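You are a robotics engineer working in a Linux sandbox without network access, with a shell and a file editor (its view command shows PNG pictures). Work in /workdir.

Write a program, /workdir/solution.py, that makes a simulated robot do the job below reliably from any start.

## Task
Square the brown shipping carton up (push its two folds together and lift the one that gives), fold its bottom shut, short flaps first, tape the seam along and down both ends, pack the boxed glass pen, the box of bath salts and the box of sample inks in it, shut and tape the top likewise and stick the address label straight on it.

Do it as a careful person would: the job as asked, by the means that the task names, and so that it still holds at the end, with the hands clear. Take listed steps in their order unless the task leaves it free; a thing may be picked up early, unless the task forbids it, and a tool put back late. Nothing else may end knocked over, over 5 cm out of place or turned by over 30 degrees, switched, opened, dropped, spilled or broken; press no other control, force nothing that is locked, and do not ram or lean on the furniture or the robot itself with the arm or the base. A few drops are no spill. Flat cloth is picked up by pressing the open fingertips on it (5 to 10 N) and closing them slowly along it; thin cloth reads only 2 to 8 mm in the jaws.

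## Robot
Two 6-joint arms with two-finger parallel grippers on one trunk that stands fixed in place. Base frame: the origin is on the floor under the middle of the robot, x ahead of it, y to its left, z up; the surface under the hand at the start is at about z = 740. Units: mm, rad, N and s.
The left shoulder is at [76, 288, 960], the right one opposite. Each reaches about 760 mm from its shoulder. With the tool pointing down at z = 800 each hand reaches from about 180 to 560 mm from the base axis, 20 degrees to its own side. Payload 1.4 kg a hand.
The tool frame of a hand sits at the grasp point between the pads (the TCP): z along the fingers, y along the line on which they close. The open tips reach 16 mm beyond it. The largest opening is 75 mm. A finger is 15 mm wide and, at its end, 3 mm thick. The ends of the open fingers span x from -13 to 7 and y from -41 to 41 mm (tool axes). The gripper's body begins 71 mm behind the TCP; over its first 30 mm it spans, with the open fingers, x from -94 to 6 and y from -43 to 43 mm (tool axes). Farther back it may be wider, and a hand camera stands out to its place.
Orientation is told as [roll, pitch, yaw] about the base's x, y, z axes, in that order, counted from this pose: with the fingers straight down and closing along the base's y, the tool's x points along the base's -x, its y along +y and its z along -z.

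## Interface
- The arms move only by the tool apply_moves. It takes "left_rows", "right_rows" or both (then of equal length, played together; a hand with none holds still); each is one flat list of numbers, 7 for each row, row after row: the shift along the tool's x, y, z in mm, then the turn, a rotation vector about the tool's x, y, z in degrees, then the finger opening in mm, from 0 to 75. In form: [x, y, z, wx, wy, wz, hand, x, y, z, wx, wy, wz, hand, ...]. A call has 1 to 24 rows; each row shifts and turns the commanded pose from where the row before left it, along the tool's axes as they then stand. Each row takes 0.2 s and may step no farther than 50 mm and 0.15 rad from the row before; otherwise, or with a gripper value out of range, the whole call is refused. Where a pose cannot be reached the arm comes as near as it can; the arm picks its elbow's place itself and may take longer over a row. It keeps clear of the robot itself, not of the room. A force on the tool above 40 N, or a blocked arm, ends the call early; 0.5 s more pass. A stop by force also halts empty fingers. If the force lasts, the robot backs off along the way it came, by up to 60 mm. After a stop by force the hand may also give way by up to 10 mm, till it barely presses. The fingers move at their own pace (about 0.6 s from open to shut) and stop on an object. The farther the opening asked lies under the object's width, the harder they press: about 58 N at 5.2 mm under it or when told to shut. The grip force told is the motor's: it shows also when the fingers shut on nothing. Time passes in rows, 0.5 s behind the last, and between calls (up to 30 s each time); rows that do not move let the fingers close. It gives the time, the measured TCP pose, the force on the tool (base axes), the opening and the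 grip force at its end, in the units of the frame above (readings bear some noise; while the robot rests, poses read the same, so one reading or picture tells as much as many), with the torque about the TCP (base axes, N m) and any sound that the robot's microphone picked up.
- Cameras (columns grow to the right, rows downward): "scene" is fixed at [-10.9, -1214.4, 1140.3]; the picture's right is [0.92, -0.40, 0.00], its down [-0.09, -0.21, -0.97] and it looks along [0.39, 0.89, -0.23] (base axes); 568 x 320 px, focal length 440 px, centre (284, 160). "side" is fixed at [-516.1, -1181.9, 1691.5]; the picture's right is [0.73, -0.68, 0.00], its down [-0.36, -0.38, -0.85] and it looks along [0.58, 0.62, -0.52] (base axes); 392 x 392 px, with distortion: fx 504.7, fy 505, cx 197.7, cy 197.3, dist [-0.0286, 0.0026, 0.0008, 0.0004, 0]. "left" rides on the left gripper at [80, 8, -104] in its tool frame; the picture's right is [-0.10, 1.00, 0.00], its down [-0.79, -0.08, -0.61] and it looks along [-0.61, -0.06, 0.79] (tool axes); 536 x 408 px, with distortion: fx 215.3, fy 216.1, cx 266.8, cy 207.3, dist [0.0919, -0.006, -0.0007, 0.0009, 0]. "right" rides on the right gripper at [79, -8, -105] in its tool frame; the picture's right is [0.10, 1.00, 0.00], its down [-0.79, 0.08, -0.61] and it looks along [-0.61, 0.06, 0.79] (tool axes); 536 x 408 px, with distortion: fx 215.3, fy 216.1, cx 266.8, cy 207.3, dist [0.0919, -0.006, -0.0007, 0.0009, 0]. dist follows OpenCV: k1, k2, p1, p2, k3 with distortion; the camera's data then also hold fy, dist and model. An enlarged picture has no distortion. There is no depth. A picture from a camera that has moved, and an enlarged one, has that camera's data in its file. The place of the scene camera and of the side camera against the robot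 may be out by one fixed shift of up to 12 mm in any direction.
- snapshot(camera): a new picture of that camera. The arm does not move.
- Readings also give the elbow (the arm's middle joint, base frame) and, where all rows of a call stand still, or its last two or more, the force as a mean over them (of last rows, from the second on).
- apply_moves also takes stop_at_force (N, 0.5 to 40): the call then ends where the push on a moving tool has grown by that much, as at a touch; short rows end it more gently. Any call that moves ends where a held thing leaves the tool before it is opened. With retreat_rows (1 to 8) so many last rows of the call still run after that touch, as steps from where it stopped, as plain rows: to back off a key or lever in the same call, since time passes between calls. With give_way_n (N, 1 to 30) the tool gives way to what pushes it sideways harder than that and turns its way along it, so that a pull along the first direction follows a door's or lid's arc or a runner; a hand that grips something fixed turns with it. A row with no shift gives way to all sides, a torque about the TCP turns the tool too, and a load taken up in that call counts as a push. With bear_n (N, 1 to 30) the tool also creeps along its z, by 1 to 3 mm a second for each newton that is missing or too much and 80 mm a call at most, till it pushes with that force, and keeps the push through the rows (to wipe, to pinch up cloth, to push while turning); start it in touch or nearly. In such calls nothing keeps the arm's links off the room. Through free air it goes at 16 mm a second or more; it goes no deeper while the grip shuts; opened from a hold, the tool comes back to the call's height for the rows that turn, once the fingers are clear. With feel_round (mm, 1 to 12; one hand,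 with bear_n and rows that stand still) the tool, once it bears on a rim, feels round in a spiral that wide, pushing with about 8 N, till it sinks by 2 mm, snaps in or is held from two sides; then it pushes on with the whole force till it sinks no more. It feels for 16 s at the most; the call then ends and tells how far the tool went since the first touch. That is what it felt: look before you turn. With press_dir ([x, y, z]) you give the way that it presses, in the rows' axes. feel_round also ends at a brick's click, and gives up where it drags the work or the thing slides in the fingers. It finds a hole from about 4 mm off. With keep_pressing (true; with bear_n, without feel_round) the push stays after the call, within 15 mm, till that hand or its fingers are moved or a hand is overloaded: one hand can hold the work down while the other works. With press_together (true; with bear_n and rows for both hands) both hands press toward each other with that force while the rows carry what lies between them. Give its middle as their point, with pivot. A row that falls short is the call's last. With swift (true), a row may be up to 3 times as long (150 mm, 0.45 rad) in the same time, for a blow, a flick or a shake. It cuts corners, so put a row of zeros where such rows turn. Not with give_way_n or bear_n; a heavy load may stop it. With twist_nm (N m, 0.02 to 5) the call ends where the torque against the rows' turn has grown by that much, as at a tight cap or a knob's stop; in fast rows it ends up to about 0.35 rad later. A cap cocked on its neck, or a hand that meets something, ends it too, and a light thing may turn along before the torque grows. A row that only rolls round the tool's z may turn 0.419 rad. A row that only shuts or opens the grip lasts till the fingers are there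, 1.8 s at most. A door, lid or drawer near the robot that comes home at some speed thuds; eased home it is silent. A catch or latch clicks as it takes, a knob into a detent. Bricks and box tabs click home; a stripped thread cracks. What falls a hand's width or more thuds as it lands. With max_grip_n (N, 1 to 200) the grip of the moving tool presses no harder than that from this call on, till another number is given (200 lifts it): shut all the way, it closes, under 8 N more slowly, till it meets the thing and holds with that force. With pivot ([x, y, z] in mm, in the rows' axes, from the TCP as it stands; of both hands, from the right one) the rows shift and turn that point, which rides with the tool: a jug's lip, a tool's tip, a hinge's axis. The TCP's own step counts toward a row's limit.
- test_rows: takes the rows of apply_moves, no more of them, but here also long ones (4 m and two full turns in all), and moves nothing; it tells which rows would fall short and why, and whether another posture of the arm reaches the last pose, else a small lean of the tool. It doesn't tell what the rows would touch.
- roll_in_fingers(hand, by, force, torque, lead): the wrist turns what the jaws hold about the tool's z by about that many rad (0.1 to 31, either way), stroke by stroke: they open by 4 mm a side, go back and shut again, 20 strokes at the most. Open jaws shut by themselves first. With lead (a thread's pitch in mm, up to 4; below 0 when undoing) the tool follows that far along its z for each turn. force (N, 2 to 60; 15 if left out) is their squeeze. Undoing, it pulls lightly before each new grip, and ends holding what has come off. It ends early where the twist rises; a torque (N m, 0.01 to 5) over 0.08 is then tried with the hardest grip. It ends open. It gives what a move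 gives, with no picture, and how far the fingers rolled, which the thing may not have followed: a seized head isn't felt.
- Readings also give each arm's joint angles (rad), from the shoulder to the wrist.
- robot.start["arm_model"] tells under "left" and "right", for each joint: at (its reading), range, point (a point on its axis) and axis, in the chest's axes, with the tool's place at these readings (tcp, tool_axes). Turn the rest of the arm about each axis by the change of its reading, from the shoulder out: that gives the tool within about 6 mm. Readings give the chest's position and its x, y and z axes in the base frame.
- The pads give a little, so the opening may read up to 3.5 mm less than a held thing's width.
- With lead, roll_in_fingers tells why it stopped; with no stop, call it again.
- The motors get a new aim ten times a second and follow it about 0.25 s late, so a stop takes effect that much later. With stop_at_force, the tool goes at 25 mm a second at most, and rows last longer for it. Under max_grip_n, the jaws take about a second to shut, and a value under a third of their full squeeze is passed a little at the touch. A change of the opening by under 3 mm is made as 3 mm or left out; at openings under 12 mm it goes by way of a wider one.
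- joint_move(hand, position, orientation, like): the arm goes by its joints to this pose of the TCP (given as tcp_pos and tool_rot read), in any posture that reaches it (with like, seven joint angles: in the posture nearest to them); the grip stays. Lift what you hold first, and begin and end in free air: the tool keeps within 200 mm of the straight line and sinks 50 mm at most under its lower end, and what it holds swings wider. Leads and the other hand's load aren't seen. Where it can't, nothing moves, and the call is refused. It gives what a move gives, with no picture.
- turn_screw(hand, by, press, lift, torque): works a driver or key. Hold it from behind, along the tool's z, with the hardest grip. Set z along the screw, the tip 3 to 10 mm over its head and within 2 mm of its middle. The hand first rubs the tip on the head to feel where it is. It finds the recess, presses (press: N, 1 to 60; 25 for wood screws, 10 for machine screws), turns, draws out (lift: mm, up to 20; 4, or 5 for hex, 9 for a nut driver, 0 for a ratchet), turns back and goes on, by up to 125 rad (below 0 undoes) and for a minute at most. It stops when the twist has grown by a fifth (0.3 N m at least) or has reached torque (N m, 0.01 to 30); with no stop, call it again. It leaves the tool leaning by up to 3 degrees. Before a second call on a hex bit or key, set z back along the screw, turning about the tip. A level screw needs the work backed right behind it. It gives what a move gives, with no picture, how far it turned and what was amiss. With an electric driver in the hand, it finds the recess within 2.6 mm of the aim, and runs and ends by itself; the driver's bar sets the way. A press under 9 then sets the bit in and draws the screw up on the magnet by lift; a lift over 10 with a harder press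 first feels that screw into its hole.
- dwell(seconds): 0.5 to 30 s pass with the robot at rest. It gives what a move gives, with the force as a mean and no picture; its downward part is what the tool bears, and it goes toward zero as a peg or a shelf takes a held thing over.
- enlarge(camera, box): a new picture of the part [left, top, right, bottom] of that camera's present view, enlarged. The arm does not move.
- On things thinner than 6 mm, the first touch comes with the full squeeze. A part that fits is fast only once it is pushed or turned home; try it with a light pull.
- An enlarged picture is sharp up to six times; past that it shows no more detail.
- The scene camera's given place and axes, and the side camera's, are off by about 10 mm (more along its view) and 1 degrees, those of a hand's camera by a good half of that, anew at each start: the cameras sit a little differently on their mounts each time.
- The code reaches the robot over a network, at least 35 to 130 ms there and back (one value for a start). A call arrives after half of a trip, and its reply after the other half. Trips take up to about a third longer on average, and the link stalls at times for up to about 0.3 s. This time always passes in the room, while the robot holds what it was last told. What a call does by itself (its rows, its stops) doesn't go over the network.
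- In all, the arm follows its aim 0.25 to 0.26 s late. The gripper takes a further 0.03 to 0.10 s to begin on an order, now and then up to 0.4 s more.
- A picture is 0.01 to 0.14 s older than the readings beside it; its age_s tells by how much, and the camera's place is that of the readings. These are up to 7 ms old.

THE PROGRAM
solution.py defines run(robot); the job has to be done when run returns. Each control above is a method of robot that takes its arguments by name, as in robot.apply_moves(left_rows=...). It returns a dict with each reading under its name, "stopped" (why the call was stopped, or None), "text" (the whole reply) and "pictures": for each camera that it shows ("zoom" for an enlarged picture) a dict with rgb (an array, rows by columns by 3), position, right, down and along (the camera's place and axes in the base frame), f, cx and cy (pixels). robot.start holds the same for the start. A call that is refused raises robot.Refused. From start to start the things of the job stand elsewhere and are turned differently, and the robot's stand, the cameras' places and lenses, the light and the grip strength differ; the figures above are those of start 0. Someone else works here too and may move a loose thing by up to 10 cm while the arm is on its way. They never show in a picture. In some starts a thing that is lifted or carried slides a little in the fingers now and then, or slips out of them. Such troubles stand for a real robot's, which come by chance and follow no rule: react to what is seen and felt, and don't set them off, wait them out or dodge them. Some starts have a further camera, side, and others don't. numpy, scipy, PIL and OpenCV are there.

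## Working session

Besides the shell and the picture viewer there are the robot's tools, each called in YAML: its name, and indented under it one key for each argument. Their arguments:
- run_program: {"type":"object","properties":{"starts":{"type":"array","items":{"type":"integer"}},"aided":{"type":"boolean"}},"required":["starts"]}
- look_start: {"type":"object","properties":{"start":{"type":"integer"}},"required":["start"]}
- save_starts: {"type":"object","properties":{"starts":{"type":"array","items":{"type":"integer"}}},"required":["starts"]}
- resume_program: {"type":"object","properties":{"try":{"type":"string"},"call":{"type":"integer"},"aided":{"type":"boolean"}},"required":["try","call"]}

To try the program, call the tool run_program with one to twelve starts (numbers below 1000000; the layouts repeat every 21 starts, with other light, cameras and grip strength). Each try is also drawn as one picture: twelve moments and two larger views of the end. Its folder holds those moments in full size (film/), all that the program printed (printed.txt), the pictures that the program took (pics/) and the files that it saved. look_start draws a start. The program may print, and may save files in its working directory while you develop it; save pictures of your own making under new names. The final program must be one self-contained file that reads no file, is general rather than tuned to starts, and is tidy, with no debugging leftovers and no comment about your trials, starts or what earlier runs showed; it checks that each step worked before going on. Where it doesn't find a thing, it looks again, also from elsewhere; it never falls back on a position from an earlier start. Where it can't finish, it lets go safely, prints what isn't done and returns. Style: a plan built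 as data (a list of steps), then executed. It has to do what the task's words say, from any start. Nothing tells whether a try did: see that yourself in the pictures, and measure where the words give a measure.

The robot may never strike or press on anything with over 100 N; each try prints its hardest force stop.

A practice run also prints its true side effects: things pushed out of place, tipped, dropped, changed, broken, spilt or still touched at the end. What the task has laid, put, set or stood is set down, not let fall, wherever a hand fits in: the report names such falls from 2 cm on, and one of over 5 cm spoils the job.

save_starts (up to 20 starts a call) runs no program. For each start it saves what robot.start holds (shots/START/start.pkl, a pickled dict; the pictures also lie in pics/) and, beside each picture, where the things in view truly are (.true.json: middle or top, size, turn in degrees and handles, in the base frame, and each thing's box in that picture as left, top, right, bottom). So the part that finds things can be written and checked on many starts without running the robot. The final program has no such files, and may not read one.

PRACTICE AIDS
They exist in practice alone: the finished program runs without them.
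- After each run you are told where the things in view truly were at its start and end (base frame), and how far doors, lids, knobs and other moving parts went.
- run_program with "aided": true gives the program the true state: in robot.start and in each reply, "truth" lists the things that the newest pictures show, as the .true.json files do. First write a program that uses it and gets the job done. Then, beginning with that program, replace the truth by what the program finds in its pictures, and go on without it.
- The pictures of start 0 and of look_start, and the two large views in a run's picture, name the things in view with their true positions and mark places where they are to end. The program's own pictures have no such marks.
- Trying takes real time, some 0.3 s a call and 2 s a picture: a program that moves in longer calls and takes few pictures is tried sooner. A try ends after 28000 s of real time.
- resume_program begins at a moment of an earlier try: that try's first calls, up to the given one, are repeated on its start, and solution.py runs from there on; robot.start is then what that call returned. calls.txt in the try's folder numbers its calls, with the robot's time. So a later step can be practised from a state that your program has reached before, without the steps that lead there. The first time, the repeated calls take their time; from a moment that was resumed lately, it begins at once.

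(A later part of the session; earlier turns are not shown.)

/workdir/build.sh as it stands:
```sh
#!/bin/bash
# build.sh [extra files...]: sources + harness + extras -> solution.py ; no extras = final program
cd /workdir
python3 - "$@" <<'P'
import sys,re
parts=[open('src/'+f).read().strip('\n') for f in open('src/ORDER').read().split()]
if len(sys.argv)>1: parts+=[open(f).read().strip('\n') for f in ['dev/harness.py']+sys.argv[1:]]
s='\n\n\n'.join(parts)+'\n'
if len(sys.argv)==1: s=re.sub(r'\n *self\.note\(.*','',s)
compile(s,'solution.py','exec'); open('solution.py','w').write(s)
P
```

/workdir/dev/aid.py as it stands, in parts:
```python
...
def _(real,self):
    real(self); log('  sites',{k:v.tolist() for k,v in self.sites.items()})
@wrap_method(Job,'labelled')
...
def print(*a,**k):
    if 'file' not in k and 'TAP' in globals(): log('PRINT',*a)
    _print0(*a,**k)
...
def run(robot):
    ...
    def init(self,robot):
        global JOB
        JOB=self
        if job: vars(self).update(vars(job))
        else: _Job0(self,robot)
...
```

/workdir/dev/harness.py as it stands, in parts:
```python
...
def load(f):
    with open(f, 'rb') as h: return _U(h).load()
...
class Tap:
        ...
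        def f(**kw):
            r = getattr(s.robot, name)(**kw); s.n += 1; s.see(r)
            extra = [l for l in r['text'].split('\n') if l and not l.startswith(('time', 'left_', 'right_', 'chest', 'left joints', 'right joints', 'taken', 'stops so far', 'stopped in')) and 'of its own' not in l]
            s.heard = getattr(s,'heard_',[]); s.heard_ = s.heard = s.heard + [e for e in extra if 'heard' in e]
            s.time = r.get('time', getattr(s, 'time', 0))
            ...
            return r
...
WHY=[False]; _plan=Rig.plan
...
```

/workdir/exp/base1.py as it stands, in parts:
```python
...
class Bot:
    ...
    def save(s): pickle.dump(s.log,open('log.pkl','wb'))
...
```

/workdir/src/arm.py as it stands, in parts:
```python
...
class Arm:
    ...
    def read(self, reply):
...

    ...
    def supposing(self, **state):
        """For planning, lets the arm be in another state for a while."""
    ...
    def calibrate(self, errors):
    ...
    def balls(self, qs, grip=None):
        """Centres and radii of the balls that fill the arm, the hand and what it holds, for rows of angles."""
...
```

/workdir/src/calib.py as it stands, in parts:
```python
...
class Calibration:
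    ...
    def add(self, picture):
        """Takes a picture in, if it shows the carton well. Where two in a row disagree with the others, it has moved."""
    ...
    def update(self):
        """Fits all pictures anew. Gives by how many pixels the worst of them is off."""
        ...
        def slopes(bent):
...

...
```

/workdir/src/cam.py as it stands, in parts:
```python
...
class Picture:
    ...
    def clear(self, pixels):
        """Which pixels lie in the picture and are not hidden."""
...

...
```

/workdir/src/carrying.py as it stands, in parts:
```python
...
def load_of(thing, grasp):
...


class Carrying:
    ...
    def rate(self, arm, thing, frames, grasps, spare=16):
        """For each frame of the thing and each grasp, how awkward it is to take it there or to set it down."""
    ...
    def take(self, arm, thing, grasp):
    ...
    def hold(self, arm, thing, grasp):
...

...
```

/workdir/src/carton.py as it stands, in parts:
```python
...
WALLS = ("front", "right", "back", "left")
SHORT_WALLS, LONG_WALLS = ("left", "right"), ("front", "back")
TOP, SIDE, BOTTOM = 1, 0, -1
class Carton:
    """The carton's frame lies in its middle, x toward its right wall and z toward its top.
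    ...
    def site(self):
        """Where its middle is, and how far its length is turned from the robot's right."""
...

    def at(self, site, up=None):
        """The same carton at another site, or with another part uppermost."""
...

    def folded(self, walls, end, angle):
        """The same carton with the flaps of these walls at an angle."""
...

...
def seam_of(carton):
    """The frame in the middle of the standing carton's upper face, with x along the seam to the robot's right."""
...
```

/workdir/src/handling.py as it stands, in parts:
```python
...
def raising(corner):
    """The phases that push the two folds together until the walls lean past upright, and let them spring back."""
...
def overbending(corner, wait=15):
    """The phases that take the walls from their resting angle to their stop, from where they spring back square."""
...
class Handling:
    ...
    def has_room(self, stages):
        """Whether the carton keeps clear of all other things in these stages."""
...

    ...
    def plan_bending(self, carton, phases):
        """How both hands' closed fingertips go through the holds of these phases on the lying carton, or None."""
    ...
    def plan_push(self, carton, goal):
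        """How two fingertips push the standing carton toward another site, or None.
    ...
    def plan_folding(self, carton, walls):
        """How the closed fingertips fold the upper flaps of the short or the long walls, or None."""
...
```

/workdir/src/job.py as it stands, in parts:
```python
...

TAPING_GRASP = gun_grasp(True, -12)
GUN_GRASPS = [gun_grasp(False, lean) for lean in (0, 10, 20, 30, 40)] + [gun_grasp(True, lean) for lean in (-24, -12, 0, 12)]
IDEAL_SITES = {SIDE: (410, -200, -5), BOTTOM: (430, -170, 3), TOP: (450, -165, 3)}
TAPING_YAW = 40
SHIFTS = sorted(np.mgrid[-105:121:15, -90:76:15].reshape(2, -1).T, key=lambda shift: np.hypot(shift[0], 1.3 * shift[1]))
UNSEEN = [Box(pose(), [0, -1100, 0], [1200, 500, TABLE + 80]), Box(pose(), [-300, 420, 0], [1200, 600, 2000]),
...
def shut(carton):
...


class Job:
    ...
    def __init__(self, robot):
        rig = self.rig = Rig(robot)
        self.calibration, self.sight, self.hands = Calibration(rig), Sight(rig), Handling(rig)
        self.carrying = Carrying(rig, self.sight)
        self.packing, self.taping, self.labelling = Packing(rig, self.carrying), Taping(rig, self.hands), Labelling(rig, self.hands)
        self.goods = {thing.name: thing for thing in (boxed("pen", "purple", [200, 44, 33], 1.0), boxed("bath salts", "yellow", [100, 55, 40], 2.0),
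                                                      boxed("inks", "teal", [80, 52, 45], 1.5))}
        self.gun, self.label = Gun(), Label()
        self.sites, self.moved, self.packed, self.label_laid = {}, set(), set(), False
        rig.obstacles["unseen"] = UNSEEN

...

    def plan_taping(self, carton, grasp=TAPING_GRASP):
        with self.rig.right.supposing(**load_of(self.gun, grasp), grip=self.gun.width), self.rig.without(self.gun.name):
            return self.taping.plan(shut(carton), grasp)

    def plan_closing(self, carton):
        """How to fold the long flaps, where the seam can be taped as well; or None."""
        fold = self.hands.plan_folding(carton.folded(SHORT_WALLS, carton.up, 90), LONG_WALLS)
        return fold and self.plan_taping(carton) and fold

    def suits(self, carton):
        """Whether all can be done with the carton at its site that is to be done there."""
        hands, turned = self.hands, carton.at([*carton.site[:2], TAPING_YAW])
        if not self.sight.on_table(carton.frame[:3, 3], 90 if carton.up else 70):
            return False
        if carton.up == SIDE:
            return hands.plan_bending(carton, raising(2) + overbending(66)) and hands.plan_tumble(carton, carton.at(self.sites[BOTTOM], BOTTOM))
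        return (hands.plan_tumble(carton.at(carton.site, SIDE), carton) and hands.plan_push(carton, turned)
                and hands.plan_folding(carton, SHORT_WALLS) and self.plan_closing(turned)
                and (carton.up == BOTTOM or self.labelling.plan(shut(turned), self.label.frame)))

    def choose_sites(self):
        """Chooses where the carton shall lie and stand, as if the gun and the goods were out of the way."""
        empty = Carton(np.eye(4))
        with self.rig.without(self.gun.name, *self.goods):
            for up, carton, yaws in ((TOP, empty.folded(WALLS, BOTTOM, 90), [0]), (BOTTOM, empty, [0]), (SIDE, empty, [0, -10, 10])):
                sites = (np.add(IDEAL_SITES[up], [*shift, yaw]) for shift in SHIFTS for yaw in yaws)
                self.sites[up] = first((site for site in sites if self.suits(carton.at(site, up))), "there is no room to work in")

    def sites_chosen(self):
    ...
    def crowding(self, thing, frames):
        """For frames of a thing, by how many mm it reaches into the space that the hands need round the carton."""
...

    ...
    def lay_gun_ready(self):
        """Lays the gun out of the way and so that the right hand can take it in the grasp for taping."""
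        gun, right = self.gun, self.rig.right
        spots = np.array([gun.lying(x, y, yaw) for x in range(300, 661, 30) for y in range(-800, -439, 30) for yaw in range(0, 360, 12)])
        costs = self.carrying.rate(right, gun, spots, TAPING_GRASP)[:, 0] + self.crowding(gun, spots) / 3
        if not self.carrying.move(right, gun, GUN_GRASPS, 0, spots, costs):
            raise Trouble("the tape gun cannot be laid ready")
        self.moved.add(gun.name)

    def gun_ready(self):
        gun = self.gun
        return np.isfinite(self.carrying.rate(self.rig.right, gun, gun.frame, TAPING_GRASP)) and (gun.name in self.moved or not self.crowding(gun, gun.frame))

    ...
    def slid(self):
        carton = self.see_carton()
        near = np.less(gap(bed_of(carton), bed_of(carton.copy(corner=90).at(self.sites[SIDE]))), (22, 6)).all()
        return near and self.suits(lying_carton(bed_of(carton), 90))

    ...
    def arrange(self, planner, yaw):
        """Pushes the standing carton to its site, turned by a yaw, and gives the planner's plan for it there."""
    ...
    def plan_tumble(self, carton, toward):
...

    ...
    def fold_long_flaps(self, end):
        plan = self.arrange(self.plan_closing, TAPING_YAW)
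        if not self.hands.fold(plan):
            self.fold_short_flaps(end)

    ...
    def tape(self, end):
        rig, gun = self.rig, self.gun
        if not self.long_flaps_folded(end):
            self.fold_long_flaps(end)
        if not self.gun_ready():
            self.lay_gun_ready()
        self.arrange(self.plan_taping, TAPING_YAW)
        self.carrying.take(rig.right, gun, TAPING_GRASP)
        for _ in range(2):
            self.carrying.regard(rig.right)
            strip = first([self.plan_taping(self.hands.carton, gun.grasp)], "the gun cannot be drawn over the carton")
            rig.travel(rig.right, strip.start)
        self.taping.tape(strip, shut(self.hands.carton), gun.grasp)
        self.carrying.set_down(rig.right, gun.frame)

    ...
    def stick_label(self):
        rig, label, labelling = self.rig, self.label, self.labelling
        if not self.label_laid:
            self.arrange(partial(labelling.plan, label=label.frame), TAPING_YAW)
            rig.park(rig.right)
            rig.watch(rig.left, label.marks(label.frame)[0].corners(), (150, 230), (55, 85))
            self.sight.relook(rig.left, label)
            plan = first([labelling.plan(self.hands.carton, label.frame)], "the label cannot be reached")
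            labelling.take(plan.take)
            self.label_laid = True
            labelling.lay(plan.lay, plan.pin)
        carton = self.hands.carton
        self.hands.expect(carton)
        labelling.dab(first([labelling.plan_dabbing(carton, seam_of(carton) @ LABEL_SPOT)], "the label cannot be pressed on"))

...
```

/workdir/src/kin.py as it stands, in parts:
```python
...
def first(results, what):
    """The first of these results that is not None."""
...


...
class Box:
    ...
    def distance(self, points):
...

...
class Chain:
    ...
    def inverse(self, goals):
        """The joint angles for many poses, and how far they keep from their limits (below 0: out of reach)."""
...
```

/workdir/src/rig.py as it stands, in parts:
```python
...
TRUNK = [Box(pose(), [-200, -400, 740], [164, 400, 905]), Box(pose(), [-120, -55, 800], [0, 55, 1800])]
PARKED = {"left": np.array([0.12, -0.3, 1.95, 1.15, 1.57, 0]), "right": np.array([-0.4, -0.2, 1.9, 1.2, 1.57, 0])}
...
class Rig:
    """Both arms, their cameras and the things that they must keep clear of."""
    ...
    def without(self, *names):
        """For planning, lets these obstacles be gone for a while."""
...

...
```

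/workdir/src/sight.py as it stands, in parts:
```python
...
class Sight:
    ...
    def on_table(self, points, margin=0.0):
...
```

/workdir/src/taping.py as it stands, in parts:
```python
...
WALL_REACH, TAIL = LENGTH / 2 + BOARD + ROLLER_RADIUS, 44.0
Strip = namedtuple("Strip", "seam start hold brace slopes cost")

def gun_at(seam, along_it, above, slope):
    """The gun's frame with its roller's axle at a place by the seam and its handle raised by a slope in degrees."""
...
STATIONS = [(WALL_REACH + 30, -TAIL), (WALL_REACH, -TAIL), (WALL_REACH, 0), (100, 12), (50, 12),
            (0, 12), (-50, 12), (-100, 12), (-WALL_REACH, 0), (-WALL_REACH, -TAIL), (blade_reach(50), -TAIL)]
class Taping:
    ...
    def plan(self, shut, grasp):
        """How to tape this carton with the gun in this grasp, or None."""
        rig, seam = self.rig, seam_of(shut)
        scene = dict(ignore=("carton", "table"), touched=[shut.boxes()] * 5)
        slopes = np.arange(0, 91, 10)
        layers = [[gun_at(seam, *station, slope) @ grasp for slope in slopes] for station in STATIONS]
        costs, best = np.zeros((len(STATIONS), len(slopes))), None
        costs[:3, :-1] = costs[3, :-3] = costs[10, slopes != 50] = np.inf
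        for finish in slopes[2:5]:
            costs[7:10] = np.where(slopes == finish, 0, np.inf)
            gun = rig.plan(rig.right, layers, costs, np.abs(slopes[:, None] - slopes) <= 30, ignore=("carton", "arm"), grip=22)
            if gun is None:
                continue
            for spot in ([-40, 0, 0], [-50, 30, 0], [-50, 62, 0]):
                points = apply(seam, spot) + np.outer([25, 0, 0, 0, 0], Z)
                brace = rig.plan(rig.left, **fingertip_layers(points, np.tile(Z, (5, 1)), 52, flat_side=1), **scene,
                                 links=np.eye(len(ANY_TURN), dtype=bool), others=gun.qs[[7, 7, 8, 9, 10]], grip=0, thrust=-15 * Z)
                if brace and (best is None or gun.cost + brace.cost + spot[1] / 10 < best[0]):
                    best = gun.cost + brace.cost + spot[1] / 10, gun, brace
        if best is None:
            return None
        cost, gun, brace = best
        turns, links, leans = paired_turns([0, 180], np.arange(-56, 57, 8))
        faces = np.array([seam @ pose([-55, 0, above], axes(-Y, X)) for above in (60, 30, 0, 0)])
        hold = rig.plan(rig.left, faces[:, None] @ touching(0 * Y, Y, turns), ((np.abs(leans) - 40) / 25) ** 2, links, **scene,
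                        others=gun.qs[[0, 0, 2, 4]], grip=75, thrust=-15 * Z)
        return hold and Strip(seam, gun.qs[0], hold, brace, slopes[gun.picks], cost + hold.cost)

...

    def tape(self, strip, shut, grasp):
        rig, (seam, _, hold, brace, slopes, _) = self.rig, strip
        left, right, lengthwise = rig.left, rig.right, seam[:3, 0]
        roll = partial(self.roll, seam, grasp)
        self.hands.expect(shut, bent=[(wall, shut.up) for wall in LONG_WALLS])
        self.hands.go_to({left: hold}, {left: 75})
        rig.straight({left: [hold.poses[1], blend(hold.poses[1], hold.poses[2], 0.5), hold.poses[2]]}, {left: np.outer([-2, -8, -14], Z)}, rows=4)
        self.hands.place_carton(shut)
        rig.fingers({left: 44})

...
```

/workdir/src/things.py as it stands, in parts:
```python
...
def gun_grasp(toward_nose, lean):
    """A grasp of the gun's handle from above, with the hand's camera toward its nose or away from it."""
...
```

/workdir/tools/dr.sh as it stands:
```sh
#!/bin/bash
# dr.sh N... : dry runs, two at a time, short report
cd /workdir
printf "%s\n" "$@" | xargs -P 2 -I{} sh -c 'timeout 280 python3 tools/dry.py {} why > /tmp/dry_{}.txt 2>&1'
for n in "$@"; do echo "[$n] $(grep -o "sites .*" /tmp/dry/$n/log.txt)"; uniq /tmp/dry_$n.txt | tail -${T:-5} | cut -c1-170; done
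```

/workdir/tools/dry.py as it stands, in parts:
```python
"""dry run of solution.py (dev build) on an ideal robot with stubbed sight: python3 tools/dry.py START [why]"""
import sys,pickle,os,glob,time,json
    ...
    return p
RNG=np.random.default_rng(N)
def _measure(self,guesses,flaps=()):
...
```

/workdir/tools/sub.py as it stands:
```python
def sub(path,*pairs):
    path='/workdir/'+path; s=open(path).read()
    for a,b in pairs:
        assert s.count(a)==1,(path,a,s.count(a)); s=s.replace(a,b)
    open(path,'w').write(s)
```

View /workdir/start0/pics/000_side.png

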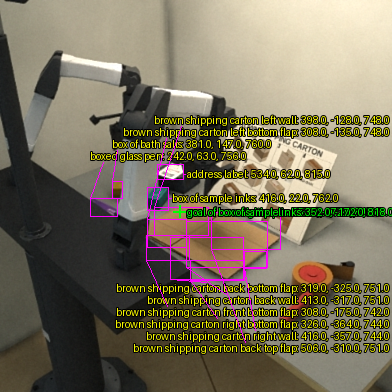

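```bash
cd /workdir && cat > tools/tapemap.py <<'EOF'
import os; os.environ['OMP_NUM_THREADS']=os.environ['OPENBLAS_NUM_THREADS']='1'
exec(open('/workdir/tools/lib.py').read())
N=int(sys.argv[1]); lean=float(sys.argv[2]) if len(sys.argv)>2 else -12
job=load(max(f for f in glob.glob('/workdir/runs/*/ck_*_s3.pkl') if int(f.split('_start')[1].split('/')[0])%21==N))['job']; hands=job.hands; rig=job.rig
for a in rig.arms: a.goal=PARKED[a.name]; a.calibrate(a.errors)
G=gun_grasp(True,lean); LAST=[]; real=Rig.plan
def plan(self,arm,layers,*a,**k):
    w=real(self,arm,layers,*a,**k); LAST.append((arm.name,len(layers),w is not None)); return w
Rig.plan=plan
def why(c):
    LAST.clear()
    if job.plan_taping(c,G): return '#'
    if not any(n=='right' and ok for n,_,ok in LAST):
        with rig.without('room'): LAST.clear(); job.plan_taping(c,G)
        return 'B' if any(n=='right' and ok for n,_,ok in LAST) else '.'
    return 'h' if LAST[-1][1]==4 else 'b'
yaws=(10,20,30,40,50,60); print('layout',N,'yaws',yaws,'y -80..-290')
with rig.without(job.gun.name,*job.goods):
    for x in range(450,329,-20): print(x,'  '.join(''.join(why(Carton(np.eye(4)).at([x,y,yaw],BOTTOM)) for y in range(-80,-291,-30)) for yaw in yaws))
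EOF
(python3 tools/tapemap.py 0 > /tmp/a.txt 2>&1 & python3 tools/tapemap.py 2 > /tmp/b.txt 2>&1; wait); cat /tmp/a.txt /tmp/b.txt | cut -c1-200; grep -n "def gun_grasp" -A5 src/things.py
```

```text
layout 0 yaws (10, 20, 30, 40, 50, 60) y -80..-290
450 bbbbbbbb  bbbbbbbb  bbbbbbbb  ####h#bb  ######bb  BBBBBBB.
430 bbbbbbbb  bbbbbbbb  bbbb##bb  #####hbb  #######b  #######.
410 bbbbbbbb  bbbbbbbb  bb###bbb  ######hb  ########  #######.
390 bbbbbbbb  bbbbbbbb  bb###bbb  #######b  ######h#  #######.
370 bbbbbbbb  bbbbbbbb  bb####hh  ########  ...###hh  ..##hh..
350 bbbbbbbb  bbbbbbbb  b######b  .....###  ....##hh  ..##hh..
330 bbbbbbbb  bbbbbbbb  b#######  ......hh  .....##.  ....#...
layout 2 yaws (10, 20, 30, 40, 50, 60) y -80..-290
450 bbbbbbbb  bbbbbbbb  bb####bb  #######b  #######b  BBBBBBB.
430 bbbbbbbb  bbbbbbbb  bb#####b  #######b  ########  #######.
410 bbbbbbbb  bbbbb##b  #b###hbb  ######hb  ########  ######..
390 bbbbbbbb  bbbbb#bb  bb####hb  #######b  ######h#  ######..
370 bbbbbbbb  bbbb##bb  b######h  ########  ...###hh  ..##hh..
350 bbbbbbbb  bbb#####  b#######  .....###  ....##h.  ..##hh..
330 bbbbbbbb  bb######  b######h  ......hh  .....h#.  ....#...
84:def gun_grasp(toward_nose, lean):
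85-    """A grasp of the gun's handle from above, with the hand's camera toward its nose or away from it."""
86-    if toward_nose:
87-        return pose([-34, -17, -8], rot(Y, lean) @ axes(-Z, X))
88-    return pose([-42, -17, -7], rot(Y, -lean) @ DOWN)
89-
```

```bash
cd /workdir && sed -i 's/Carton(np.eye(4)).at(\[x,y,yaw\],BOTTOM)/Carton(np.eye(4)).folded(WALLS,BOTTOM,90).at([x,y,yaw],TOP)/; s/range(450,329,-20)/range(450,349,-20)/; s/yaws=(10,20,30,40,50,60)/yaws=(20,30,40,50,60,70)/' tools/tapemap.py; (python3 tools/tapemap.py 0 > /tmp/a.txt 2>&1 & python3 tools/tapemap.py 0 0 > /tmp/b.txt 2>&1; wait); cat /tmp/a.txt /tmp/b.txt | cut -c1-200; sed -n 98,112p dev/harness.py | cut -c1-220
```

```text
layout 0 yaws (20, 30, 40, 50, 60, 70) y -80..-290
450 bbbbbbbb  bbbbb#bb  ######b.  BBBBB...  BBB.....  B.......
430 bbbbbbbb  b#####bb  ######b.  BBBBB...  BBB.....  B.......
410 bbbbbbbb  b#####bb  #######.  ........  ........  ........
390 bbbbbbbb  ........  ........  ........  ........  ........
370 bbbbbbbb  ........  ........  ........  ........  ........
350 ........  ........  ........  ........  ........  ........
layout 0 yaws (20, 30, 40, 50, 60, 70) y -80..-290
450 bbbbbbbb  bbbbbb..  ####....  BB......  ........  ........
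430 bbbbbbbb  bbbbbb..  ####....  BB......  ........  ........
410 bbbbbbbb  bbb##b..  ####....  ##......  ........  ........
390 bbbbbbb.  bb###...  ####....  ........  ........  ........
370 bbbbbbb.  #####...  ........  ........  ........  ........
350 bbb##bb.  ........  ........  ........  ........  ........
WHY=[False]; _plan=Rig.plan
def _plan_why(self,arm,layers,costs=0.0,links=None,touched=None,others=None,room=5.0,**scene):
    w=_plan(self,arm,layers,costs,links,touched,others,room,**scene)
    if w is None and WHY[0]:
        layers=np.asarray(layers); cs=np.broadcast_to(costs,layers.shape[:2]); out=[]
        for k,l in enumerate(layers):
            qs,sl=arm.chain.inverse(l); ok=(sl>0)&np.isfinite(cs[k])
            if not ok.any(): out.append(f'{k}:reach({np.degrees(sl[np.isfinite(cs[k])].max()):.0f})'); continue
            kw=dict(other=None if others is None else others[k],touched=touched[k] if touched else (),**scene); f=self.clearance(arm,qs[ok],**kw)
            if f.max()<room:
                q=qs[ok][f.argmax()]; names=[n for n in list(self.obstacles)+['table','arm'] if self.clearance(arm,q,**{**kw,'ignore':(*kw.get('ignore',()),n)})[0]>f.max()+1e-6]
                if self.clearance(arm,q,**{**kw,'touched':()})[0]>f.max()+1e-6: names.append('touched')
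                out.append(f'{k}:{f.max():.0f}{names or "body"}')
        (print if WHY[0]=='print' else log)('  no plan',arm.name,len(layers),'layers:',' '.join(out) or 'no chain')
    return w
```

```bash
cd /workdir && cat > /tmp/r2.py <<'EOF'
import os; os.environ['OMP_NUM_THREADS']=os.environ['OPENBLAS_NUM_THREADS']='1'
exec(open('/workdir/tools/lib.py').read())
N=0
job=load(max(f for f in glob.glob('/workdir/runs/*/ck_*_s3.pkl') if int(f.split('_start')[1].split('/')[0])%21==N))['job']; hands=job.hands; rig=job.rig
for a in rig.arms: a.goal=PARKED[a.name]; a.calibrate(a.errors)
WHY[0]='print'; arm=rig.right; G=gun_grasp(True,-12)
with rig.without(job.gun.name,*job.goods):
  for x in (390,370):
    c=Carton(np.eye(4)).folded(WALLS,BOTTOM,90).at([x,-170,35],TOP); job.plan_taping(c,G)
    with arm.supposing(**load_of(job.gun,G),grip=22):
      for k,sl in ((9,20),(9,30),(9,40),(10,50)):
        (q,),(s,)=arm.chain.inverse(gun_at(seam_of(c),*STATIONS[k],sl)@G); ce,r=arm.balls(q); d=TRUNK[0].distance(ce[0,4:])-r[4:]; j=d.argmin()
        sh=np.linalg.norm(ce[0,15:,None]-ce[0,None,:4],axis=-1)-r[15:,None]-r[:4]
        print(x,k,sl,np.degrees(q).round(),round(np.degrees(s)),'trunk',d.min().round(),j+4,ce[0,4+j].round(),r[4+j],'shoulder',sh.min().round())
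EOF
python3 /tmp/r2.py | sed 's/\. / /g; s/  */ /g'; python3 - <<'EOF'
from PIL import Image
import glob
a=Image.open('/workdir/runs/059_start12/pics/000_scene.png').crop((130,40,430,300)).resize((600,520),Image.LANCZOS); b=Image.open('/workdir/runs/059_start12/pics/000_side.png').crop((0,90,260,350)).resize((520,520),Image.LANCZOS)
m=Image.new('RGB',(1120,520)); m.paste(a,(0,0)); m.paste(b,(600,0)); m.save('/tmp/m.png')
EOF
```

```text
 no plan right 11 layers: 8:-2body 9:-36body
 no plan right 11 layers: 9:-15body
 no plan right 11 layers: 9:-5body
390 9 20 [ 89 36 135 -72 155 -61.] 13 trunk -36.0 52 [146 50 885.] 18.0 shoulder 195.0
390 9 30 [ 86 24 140 -62 151 -49.] 20 trunk -15.0 57 [171 -61 897.] 22.0 shoulder 193.0
390 9 40 [ 83 13 144 -53 146 -38.] 25 trunk -5.0 57 [180 -74 910.] 22.0 shoulder 183.0
390 10 50 [ 78 2 148 -45 140 -29.] 23 trunk 8.0 57 [190 -88 921.] 22.0 shoulder 174.0
 no plan right 11 layers: 8:-2body 9:-43body 10:-5body
 no plan right 11 layers: 9:-30body 10:-5body
 no plan right 11 layers: 9:-17body 10:-5body
370 9 20 [ 92 36 135 -70 158 -60.] 13 trunk -43.0 57 [143 -50 881.] 22.0 shoulder 189.0
370 9 30 [ 90 24 140 -60 155 -47.] 17 trunk -30.0 57 [151 -61 897.] 22.0 shoulder 186.0
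370 9 40 [ 87 12 144 -51 150 -37.] 21 trunk -17.0 57 [160 -74 910.] 22.0 shoulder 174.0
370 10 50 [ 82 1 148 -43 144 -27.] 22 trunk -5.0 57 [170 -88 921.] 22.0 shoulder 164.0
```

View /tmp/m.png

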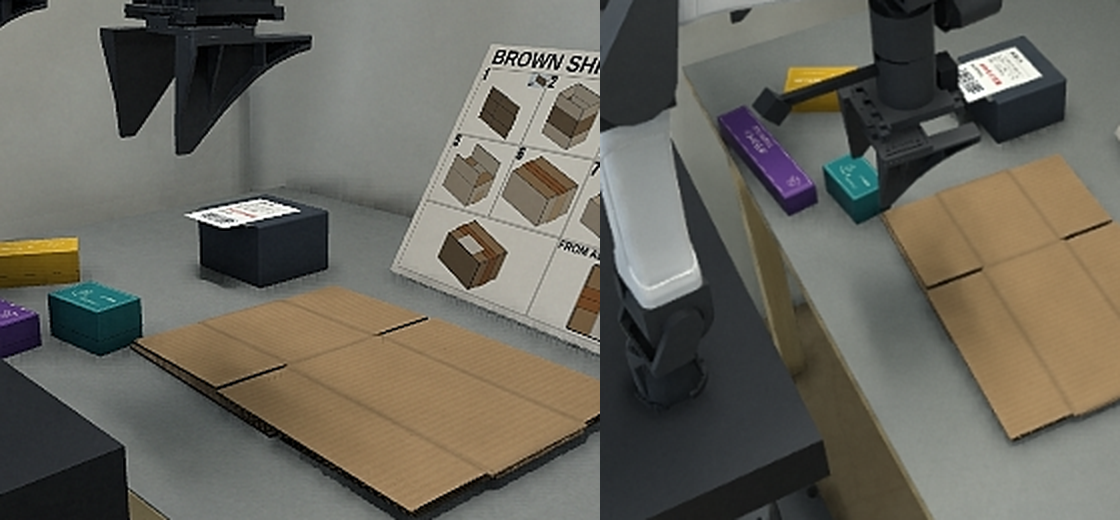

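```bash
cd /workdir && cat > /tmp/e.py <<'EOF'
exec(open('/workdir/tools/sub.py').read())
sub('src/taping.py',
('"seam start hold brace slopes cost"','"seam grasp start hold brace slopes"'),
('''        cost, gun, brace = best
''','''        _, gun, brace = best
'''),
('Strip(seam, gun.qs[0], hold, brace, slopes[gun.picks], cost + hold.cost)','Strip(seam, grasp, gun.qs[0], hold, brace, slopes[gun.picks])'),
('''    def tape(self, strip, shut, grasp):
        rig, (seam, _, hold, brace, slopes, _) = self.rig, strip''','''    def tape(self, strip, shut):
        rig, (seam, grasp, _, hold, brace, slopes) = self.rig, strip'''))
sub('src/job.py',
('TAPING_GRASP = gun_grasp(True, -12)','TAPING_GRASPS = [gun_grasp(True, lean) for lean in (-12, -6, 0)]'),
('TAPING_YAW = 40\n','SLANTS = (40, 33)                                                 # by how much the carton may be turned for taping\n'),
('''        self.sites, self.moved, self.packed, self.label_laid = {}, set(), set(), False''','''        self.sites, self.slants, self.moved, self.packed, self.label_laid = {}, {}, set(), set(), False'''),
('''    def plan_taping(self, carton, grasp=TAPING_GRASP):
        with self.rig.right.supposing(**load_of(self.gun, grasp), grip=self.gun.width), self.rig.without(self.gun.name):
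            return self.taping.plan(shut(carton), grasp)
''','''    def plan_taping(self, carton, grasps=TAPING_GRASPS):
        for grasp in grasps:
            with self.rig.right.supposing(**load_of(self.gun, grasp), grip=self.gun.width), self.rig.without(self.gun.name):
                strip = self.taping.plan(shut(carton), grasp)
            if strip:
                return strip
        return None
'''),
('''        fold = self.hands.plan_folding(carton.folded(SHORT_WALLS, carton.up, 90), LONG_WALLS)
        return fold and self.plan_taping(carton) and fold
''','''        return self.plan_taping(carton) and self.hands.plan_folding(carton.folded(SHORT_WALLS, carton.up, 90), LONG_WALLS)
'''),
('''    def suits(self, carton):
        """Whether all can be done with the carton at its site that is to be done there."""
        hands, turned = self.hands, carton.at([*carton.site[:2], TAPING_YAW])
        if not self.sight.on_table(carton.frame[:3, 3], 90 if carton.up else 70):
            return False
        if carton.up == SIDE:
            return hands.plan_bending(carton, raising(2) + overbending(66)) and hands.plan_tumble(carton, carton.at(self.sites[BOTTOM], BOTTOM))
        return (hands.plan_tumble(carton.at(carton.site, SIDE), carton) and hands.plan_push(carton, turned)
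                and hands.plan_folding(carton, SHORT_WALLS) and self.plan_closing(turned)
                and (carton.up == BOTTOM or self.labelling.plan(shut(turned), self.label.frame)))
''','''    def suits_lying(self, carton):
        """Whether the carton can be squared and stood up from where it lies."""
        hands = self.hands
        return (self.sight.on_table(carton.frame[:3, 3], 70) and hands.plan_bending(carton, raising(2) + overbending(66))
                and self.plan_tumble(carton, BOTTOM))

    def suits_standing(self, carton, slant, leeway):
        """Whether the carton can be stood at its site and closed there, also if it stands a little nearer or farther."""
        hands, slanted = self.hands, [carton.at([carton.site[0] + off, carton.site[1], slant]) for off in (0, -leeway, leeway)]
        return (self.sight.on_table(carton.frame[:3, 3], 90) and hands.has_room(slanted)
                and hands.plan_tumble(carton.at(carton.site, SIDE), carton) and all(map(self.plan_taping, slanted))
                and hands.plan_push(carton, slanted[0]) and hands.plan_folding(carton, SHORT_WALLS) and self.plan_closing(slanted[0])
                and (carton.up == BOTTOM or self.labelling.plan(shut(slanted[0]), self.label.frame)))
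'''),
('''        empty = Carton(np.eye(4))
        with self.rig.without(self.gun.name, *self.goods):
            for up, carton, yaws in ((TOP, empty.folded(WALLS, BOTTOM, 90), [0]), (BOTTOM, empty, [0]), (SIDE, empty, [0, -10, 10])):
                sites = (np.add(IDEAL_SITES[up], [*shift, yaw]) for shift in SHIFTS for yaw in yaws)
                self.sites[up] = first((site for site in sites if self.suits(carton.at(site, up))), "there is no room to work in")
''','''        empty, trouble = Carton(np.eye(4)), "there is no room to work in"
        with self.rig.without(self.gun.name, *self.goods):
            for up, carton in ((TOP, empty.folded(WALLS, BOTTOM, 90)), (BOTTOM, empty)):
                choices = ((np.add(IDEAL_SITES[up], [*shift, 0]), slant, leeway) for leeway in (12, 0) for shift in SHIFTS for slant in SLANTS)
                self.sites[up], self.slants[up], _ = first((c for c in choices if self.suits_standing(carton.at(c[0], up), *c[1:])), trouble)
            sites = (np.add(IDEAL_SITES[SIDE], [*shift, yaw]) for shift in SHIFTS for yaw in (0, -10, 10))
            self.sites[SIDE] = first((site for site in sites if self.suits_lying(empty.at(site, SIDE))), trouble)
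'''),
('self.carrying.rate(right, gun, spots, TAPING_GRASP)[:, 0] +','self.carrying.rate(right, gun, spots, TAPING_GRASPS).max(axis=1) +'),
('''        return np.isfinite(self.carrying.rate(self.rig.right, gun, gun.frame, TAPING_GRASP)) and (gun.name in self.moved or not self.crowding(gun, gun.frame))''',
'''        within_reach = np.isfinite(self.carrying.rate(self.rig.right, gun, gun.frame, TAPING_GRASPS)).all()
        return within_reach and (gun.name in self.moved or not self.crowding(gun, gun.frame))'''),
('near and self.suits(lying_carton','near and self.suits_lying(lying_carton'),
('self.arrange(self.plan_closing, TAPING_YAW)','self.arrange(self.plan_closing, self.slants[end])'),
('''        self.arrange(self.plan_taping, TAPING_YAW)
        self.carrying.take(rig.right, gun, TAPING_GRASP)
''','''        self.carrying.take(rig.right, gun, self.arrange(self.plan_taping, self.slants[end]).grasp)
'''),
('self.plan_taping(self.hands.carton, gun.grasp)','self.plan_taping(self.hands.carton, [gun.grasp])'),
('self.taping.tape(strip, shut(self.hands.carton), gun.grasp)','self.taping.tape(strip, shut(self.hands.carton))'),
('label=label.frame), TAPING_YAW)','label=label.frame), self.slants[TOP])'))
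sub('dev/aid.py',("{k:v.tolist() for k,v in self.sites.items()})","{k:v.tolist() for k,v in self.sites.items()},self.slants)"),
("        if job: vars(self).update(vars(job))","        if job: self.slants={}; vars(self).update(vars(job))"))
sub('tools/dry.py',("RNG=np.random","""_rig_of=begin
def begin(robot,name):
    job=_rig_of(robot,name)
    for a in job.rig.arms: a.calibrate(a.errors)
    return job
RNG=np.random"""))
EOF
python3 /tmp/e.py && grep -n "def first" -A8 src/kin.py && ./build.sh dev/aid.py && sed -i 's/timeout 280/timeout 550/' tools/dr.sh && STOP=6 T=3 tools/dr.sh 0 2 1 10; grep -h -A1 "STEP 3" /tmp/dry/{0,2}/log.txt | head -3; grep -h "end" /tmp/dry/{0,2,1,10}/log.txt | cut -c1-60 | paste -sd' ' | cut -c1-900
```

```text
26:def first(results, what):
27-    """The first of these results that is not None."""
28-    for result in results:
29-        if result is not None:
30-            return result
31-    raise Trouble(what)
32-
33-
34-def unit(v):
[0] sites {1: [390, -165, 3], -1: [400, -170, 3], 0: [380, -215, -5]} {1: 33, -1: 40}
stopped after step 6
0 dry: robot s 114 cpu s 23
[2] 
choose where to work: there is no room to work in
stopped after step 3
2 dry: robot s 7 cpu s 343
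[1] sites {1: [435, -165, 3], -1: [430, -170, 3], 0: [410, -200, -5]} {1: 40, -1: 40}
slide the flat carton to its site: the hands cannot slide the carton
stopped after step 6
1 dry: robot s 106 cpu s 18
[10] sites {1: [405, -180, 3], -1: [415, -170, 3], 0: [410, -200, 5]} {1: 33, -1: 40}
stopped after step 6
10 dry: robot s 117 cpu s 26
47 0s STEP 3 choose where to work
47 0s   no plan right 11 layers: 8:-2body 9:-38body 10:3body
--
47 0s   end True cpu15 85 68s   end True cpu4 98 88s   end True cpu2 113 114s   end True cpu2 58 7s   end False cpu342 51 0s   end True cpu13 89 59s   end True cpu3 102 83s   end True cpu1 126 106s   end False cpu1 53 0s   end True cpu19 91 70s   end True cpu4 104 93s   end True cpu1 118 117s   end True cpu2
```

```bash
cd /workdir
for n in 2 1; do grep "no plan" /tmp/dry/$n/log.txt | cut -d' ' -f5- | sed -E 's/-?[0-9]+(\[|body|\))/N\1/g' | sort | uniq -c | sort -rn | head -6 | cut -c1-200; echo; done; tail -12 /tmp/dry/1/log.txt | cut -c1-200 | uniq -f2 | head -8
```

```text
    560 no plan right 11 layers: 9:Nbody 10:Nbody
    380 no plan right 11 layers: 7:reach(N) 8:reach(N) 9:reach(N) 10:reach(N)
    352 no plan right 11 layers: 9:Nbody
    320 no plan left 12 layers: no chain
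    284 no plan right 11 layers: 8:Nbody 9:Nbody 10:Nbody
    248 no plan right 11 layers: 8:Nbody 9:reach(N) 10:Nbody

      7 no plan right 11 layers: 9:Nbody
      5 no plan left 5 layers: 0:N['arm'] 1:N['arm'] 4:N['arm']
      5 no plan left 5 layers: 0:N['arm'] 1:N['arm']
      4 no plan left 6 layers: 0:reach(N) 1:reach(N)
      4 no plan left 5 layers: 1:N['arm'] 4:N['arm']
      2 no plan left 5 layers: 1:N['arm']

116 100s   poor view left 0.92 ((290, 400), (40, 75))
118 101s   poor view right 0.92 ((290, 400), (40, 75))
118 101s   seen [482.8, -337.8, 0.7] up0.00 c2.0 [0,0,0,0] [0,0,0,0]
118 101s   no plan left 6 layers: 0:reach(-15) 1:reach(-15)
118 101s PRINT slide the flat carton to its site: the hands cannot slide the carton
122 103s   poor view left 0.92 ((290, 400), (40, 75))
124 104s   seen [484.0, -337.7, 1.5] up0.00 c2.0 [0,0,0,0] [0,0,0,0]
124 104s   no plan left 6 layers: 0:reach(-15) 1:reach(-15)
```

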